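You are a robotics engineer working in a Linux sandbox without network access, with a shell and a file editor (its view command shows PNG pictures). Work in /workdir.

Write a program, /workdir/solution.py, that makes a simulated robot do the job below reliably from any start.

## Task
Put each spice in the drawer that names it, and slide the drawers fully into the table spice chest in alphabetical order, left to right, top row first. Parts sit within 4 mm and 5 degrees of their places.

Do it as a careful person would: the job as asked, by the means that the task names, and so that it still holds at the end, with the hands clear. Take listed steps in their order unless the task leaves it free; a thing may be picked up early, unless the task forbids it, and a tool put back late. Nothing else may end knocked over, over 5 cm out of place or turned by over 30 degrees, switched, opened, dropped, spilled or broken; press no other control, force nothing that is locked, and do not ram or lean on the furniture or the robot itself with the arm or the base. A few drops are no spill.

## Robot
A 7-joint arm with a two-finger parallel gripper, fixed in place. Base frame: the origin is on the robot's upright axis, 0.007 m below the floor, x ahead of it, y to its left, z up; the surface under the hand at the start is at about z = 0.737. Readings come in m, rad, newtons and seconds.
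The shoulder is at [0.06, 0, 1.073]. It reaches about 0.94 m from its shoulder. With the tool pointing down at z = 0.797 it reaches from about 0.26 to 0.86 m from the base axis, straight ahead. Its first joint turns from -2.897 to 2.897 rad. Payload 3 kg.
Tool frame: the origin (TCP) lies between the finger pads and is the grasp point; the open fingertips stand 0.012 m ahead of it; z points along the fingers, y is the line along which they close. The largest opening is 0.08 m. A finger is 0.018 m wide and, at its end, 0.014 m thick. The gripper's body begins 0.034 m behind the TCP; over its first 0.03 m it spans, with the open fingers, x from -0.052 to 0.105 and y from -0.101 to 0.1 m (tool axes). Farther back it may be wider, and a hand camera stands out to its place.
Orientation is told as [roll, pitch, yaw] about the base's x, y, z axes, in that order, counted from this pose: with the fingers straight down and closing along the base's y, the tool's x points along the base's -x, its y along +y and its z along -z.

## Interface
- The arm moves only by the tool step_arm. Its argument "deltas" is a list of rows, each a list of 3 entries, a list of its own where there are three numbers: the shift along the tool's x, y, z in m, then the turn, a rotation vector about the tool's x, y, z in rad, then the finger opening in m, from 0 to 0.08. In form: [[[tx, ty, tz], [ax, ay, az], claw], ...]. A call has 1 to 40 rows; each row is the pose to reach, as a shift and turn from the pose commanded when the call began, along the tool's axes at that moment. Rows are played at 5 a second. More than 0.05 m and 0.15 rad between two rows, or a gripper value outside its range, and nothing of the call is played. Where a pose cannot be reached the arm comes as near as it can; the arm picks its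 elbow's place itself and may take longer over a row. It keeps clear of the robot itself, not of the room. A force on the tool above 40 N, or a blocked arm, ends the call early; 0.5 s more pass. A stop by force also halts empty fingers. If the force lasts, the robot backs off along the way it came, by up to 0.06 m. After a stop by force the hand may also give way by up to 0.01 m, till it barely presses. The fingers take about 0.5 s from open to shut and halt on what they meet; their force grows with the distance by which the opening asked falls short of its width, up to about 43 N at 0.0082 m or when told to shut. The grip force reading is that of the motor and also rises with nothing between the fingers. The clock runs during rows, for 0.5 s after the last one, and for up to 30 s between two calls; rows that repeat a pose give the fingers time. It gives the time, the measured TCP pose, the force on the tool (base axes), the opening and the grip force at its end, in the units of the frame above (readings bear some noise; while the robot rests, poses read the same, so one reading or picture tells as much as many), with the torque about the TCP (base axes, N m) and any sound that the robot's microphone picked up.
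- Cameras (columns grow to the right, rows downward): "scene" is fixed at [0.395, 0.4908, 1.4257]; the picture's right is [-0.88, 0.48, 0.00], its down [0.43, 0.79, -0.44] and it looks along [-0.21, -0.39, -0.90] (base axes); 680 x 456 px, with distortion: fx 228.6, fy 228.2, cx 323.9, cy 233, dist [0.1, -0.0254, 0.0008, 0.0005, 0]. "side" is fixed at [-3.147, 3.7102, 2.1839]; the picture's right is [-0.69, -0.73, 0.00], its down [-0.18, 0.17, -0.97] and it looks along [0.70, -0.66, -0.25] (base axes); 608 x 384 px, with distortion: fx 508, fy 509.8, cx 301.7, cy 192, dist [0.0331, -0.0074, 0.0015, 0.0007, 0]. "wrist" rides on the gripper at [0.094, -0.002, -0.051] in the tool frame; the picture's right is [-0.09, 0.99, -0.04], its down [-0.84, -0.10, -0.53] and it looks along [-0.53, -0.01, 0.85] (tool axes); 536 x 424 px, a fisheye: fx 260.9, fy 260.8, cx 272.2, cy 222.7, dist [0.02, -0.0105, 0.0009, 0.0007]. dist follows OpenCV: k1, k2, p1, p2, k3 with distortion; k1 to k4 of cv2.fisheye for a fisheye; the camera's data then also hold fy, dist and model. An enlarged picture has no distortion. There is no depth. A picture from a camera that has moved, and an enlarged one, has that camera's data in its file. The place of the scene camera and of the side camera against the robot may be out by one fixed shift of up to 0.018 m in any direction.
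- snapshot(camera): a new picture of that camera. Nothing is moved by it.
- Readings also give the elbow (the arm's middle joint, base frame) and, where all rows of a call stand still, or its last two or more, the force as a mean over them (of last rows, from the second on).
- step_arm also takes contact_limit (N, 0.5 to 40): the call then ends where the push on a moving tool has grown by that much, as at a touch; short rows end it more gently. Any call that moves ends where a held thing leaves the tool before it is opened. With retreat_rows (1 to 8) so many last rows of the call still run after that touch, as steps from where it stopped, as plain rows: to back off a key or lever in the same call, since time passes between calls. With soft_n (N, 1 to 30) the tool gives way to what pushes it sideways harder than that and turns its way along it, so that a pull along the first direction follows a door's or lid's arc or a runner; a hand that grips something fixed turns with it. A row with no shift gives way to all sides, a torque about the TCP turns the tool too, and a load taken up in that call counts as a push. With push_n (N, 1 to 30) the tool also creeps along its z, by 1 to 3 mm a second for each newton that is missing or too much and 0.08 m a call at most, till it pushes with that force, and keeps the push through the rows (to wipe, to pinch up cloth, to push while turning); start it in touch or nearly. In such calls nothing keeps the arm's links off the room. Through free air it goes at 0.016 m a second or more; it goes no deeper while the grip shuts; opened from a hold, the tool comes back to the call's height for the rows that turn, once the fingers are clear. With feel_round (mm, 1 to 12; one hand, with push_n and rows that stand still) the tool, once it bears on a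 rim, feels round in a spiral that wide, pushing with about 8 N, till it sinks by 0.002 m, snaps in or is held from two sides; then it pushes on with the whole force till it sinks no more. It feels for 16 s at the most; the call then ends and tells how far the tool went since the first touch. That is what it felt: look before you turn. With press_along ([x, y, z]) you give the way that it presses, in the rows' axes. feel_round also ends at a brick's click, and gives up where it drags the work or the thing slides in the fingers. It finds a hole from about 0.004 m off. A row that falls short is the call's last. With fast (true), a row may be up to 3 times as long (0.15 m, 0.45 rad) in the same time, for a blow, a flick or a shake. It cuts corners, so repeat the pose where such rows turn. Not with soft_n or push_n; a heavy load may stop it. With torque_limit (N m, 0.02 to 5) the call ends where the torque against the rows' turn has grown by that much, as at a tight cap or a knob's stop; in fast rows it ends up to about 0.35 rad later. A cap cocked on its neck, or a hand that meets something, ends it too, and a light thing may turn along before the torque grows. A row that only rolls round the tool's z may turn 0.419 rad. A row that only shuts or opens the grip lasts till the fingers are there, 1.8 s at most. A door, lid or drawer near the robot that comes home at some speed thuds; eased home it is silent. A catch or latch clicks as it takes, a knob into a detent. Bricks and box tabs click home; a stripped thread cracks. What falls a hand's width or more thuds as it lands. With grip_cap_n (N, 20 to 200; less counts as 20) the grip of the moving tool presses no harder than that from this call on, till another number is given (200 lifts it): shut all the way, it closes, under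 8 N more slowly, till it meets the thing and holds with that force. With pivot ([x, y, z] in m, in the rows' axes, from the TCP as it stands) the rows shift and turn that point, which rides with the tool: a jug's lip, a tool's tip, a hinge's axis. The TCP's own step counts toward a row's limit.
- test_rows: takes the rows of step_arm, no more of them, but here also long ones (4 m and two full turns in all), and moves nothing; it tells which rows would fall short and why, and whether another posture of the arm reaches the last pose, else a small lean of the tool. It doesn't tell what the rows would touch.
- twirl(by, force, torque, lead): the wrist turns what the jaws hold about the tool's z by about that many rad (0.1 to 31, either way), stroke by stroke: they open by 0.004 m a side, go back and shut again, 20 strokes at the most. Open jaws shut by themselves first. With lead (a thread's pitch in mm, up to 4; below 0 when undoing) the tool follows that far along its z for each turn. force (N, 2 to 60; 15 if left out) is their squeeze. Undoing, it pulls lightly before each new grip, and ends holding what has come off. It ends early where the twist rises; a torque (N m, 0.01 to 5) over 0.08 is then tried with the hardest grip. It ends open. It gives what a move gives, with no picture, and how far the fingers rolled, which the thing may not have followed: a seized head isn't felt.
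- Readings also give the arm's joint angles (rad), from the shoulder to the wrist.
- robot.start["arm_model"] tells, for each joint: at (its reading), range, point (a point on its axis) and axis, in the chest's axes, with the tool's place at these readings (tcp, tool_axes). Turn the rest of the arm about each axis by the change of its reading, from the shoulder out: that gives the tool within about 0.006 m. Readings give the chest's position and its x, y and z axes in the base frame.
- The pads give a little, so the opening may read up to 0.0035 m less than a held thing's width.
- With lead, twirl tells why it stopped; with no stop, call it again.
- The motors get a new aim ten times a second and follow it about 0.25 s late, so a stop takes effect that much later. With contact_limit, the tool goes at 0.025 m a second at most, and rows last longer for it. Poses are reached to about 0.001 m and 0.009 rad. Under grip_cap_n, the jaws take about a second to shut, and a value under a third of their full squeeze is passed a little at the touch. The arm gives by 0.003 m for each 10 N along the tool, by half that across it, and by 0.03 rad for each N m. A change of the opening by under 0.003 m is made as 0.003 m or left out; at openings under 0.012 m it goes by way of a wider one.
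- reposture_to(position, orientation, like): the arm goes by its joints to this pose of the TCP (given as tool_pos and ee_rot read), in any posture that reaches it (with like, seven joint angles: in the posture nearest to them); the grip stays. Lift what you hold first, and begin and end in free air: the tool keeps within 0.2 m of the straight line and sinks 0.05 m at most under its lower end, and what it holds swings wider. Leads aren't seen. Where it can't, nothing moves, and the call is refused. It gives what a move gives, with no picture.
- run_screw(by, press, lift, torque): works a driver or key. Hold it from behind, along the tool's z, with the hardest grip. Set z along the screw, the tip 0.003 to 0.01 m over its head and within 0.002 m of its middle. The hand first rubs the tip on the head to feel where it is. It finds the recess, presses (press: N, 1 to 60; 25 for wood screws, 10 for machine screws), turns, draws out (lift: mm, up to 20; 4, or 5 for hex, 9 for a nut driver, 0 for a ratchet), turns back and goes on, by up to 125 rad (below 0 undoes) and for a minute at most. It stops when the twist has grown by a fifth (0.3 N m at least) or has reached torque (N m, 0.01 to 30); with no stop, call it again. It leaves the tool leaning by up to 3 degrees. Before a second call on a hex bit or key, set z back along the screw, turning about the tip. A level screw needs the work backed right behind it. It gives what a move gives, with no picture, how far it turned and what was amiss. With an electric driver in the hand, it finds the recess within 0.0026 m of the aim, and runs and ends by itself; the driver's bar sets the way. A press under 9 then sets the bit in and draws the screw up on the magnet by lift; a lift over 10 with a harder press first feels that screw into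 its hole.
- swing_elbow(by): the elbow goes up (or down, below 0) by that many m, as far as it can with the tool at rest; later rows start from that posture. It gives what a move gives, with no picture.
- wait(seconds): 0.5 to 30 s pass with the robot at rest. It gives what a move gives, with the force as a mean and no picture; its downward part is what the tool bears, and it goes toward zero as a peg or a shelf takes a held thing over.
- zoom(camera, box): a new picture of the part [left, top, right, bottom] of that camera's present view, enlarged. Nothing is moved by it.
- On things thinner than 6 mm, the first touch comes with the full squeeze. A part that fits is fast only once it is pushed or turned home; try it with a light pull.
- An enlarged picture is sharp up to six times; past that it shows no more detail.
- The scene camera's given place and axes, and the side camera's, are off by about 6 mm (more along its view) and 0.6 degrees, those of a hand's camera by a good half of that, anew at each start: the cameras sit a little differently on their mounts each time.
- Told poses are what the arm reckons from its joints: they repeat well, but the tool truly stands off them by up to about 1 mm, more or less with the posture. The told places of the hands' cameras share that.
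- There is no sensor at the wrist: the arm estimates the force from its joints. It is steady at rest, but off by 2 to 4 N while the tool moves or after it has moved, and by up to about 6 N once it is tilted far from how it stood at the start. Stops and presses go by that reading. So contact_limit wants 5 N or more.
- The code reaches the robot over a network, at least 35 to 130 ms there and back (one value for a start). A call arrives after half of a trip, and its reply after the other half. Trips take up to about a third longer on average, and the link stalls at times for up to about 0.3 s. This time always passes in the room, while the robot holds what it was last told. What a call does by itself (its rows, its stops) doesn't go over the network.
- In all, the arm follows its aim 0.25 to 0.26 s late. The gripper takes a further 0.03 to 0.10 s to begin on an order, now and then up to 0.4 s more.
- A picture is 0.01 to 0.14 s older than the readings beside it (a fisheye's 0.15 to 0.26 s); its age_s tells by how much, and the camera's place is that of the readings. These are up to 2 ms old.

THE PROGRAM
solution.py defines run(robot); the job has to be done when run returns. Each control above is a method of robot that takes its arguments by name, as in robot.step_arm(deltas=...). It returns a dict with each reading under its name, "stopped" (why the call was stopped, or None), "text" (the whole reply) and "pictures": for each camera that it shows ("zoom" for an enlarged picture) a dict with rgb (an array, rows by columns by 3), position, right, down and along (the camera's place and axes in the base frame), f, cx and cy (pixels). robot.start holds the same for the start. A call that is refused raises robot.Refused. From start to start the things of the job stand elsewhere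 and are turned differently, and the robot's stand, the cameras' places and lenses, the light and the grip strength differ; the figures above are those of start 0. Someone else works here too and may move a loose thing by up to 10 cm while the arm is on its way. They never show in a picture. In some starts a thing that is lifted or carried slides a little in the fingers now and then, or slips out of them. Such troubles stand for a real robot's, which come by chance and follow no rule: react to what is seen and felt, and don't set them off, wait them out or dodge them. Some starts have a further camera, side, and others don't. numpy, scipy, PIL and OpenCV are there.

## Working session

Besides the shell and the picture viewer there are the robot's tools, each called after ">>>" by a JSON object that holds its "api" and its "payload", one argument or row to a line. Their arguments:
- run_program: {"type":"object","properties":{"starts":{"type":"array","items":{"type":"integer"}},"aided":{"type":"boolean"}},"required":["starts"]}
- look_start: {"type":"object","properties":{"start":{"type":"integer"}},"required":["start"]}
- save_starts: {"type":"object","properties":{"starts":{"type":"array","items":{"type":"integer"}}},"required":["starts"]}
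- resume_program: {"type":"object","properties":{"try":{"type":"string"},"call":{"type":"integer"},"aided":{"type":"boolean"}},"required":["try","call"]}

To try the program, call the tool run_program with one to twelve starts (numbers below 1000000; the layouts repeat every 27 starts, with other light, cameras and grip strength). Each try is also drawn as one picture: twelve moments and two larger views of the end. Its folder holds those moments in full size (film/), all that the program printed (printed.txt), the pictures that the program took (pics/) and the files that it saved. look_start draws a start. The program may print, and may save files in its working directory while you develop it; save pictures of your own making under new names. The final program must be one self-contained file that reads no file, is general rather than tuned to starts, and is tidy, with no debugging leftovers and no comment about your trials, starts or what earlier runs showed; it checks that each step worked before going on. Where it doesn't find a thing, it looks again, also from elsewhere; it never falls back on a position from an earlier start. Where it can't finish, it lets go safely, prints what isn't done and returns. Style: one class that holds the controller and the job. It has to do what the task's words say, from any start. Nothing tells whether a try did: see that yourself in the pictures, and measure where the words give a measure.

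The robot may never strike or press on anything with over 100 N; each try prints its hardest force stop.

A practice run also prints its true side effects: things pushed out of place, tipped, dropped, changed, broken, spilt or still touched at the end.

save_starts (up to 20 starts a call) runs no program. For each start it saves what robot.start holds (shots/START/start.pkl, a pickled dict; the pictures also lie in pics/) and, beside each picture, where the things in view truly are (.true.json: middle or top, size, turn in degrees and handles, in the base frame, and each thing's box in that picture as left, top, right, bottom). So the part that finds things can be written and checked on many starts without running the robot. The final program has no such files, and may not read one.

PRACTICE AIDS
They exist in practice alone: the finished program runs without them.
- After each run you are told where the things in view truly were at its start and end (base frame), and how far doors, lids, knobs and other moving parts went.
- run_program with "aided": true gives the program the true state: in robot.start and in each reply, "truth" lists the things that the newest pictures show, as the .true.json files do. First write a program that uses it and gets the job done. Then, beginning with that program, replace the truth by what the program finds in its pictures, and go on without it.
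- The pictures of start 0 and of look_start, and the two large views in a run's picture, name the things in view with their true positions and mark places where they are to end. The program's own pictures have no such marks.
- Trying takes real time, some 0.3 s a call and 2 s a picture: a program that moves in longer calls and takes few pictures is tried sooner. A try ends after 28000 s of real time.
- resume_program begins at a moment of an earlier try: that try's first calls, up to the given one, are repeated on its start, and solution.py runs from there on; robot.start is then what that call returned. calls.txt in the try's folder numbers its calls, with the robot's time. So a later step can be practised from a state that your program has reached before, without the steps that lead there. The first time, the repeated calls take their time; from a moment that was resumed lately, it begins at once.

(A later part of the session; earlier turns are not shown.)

View /workdir/view/a.png

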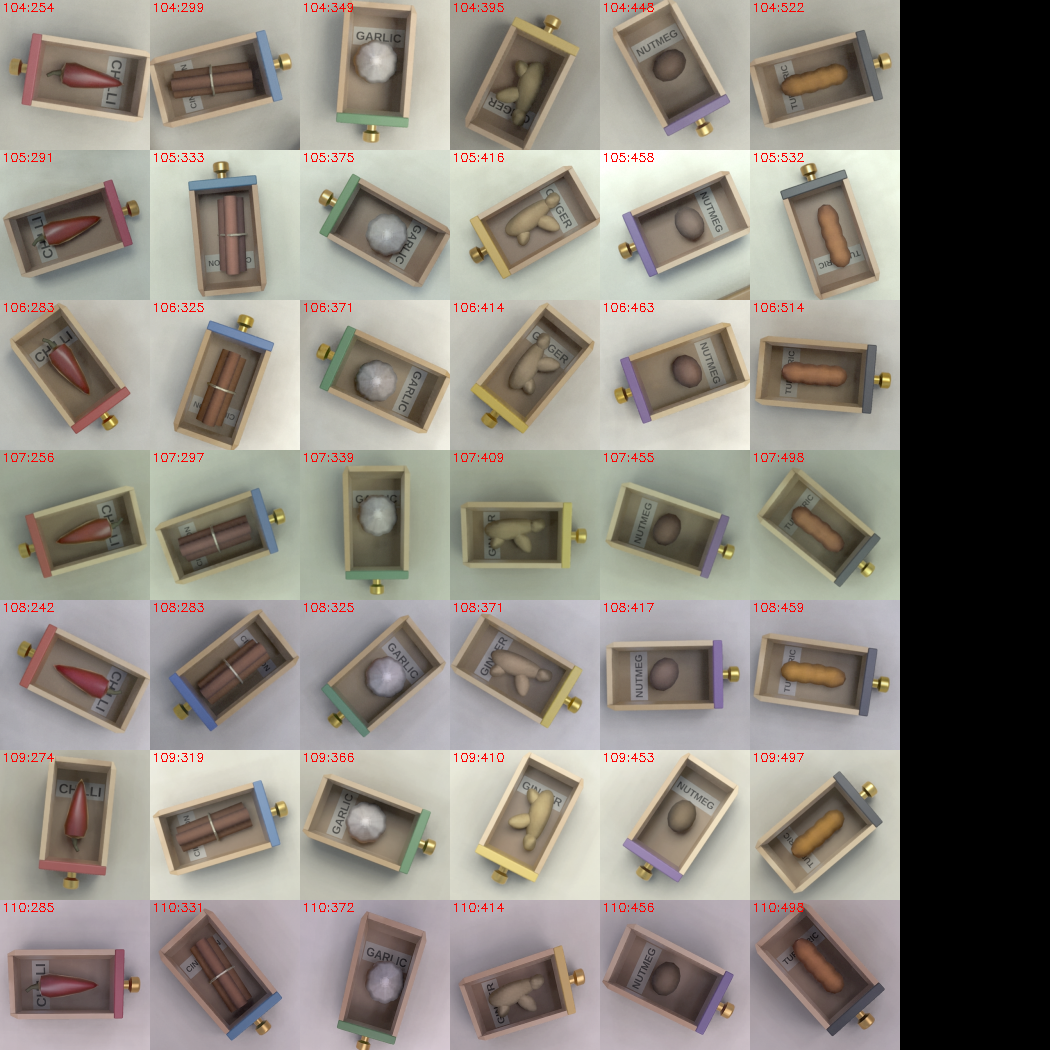

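```bash
cd /workdir && python - <<'E'
import glob,cv2,numpy as np
r='053_start105'
L=[l.split() for l in open(f'runs/{r}/calls.txt')]
s=''.join({'step_arm':'s','zoom':'Z','test_rows':'t','snapshot':'N','reposture_to':'r'}[l[3]] for l in L)
P=dict(zip([i+1 for i,c in enumerate(s) if c in 'ZN'],sorted((p for p in glob.glob(f'runs/{r}/pics/*.png') if '/000_' not in p),key=lambda p:int(p.split('/')[-1].split('_')[0]))))
print(s[205:285]); ims=[]
for n,p in P.items():
    if 208<=n<=282 and s[n-1]=='Z':
        im=cv2.resize(cv2.imread(p),(160,160),interpolation=cv2.INTER_AREA); im=(255*(im/255)**.7).astype(np.uint8); cv2.putText(im,str(n),(2,14),0,.5,(0,0,255),1); ims.append(im)
ims+=[np.zeros_like(ims[0])]*(-len(ims)%6)
cv2.imwrite('view/a.png',np.vstack([np.hstack(ims[i:i+6]) for i in range(0,len(ims),6)]))
E
cmp solution.py runs/053_start105/solution.py && echo "solution.py is the tested file"
```

```text
sZtsZtstZstsZtsNtsNtsZtsZtstZsssstsstsZNtstZsssststZtsZtsNtsNtsZtsZtstsssstsZtss
solution.py is the tested file
```

View /workdir/view/a.png

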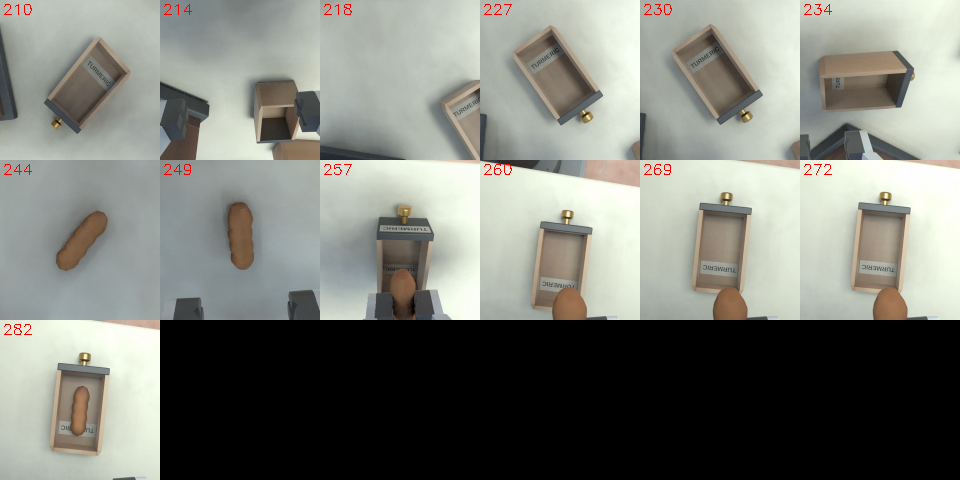

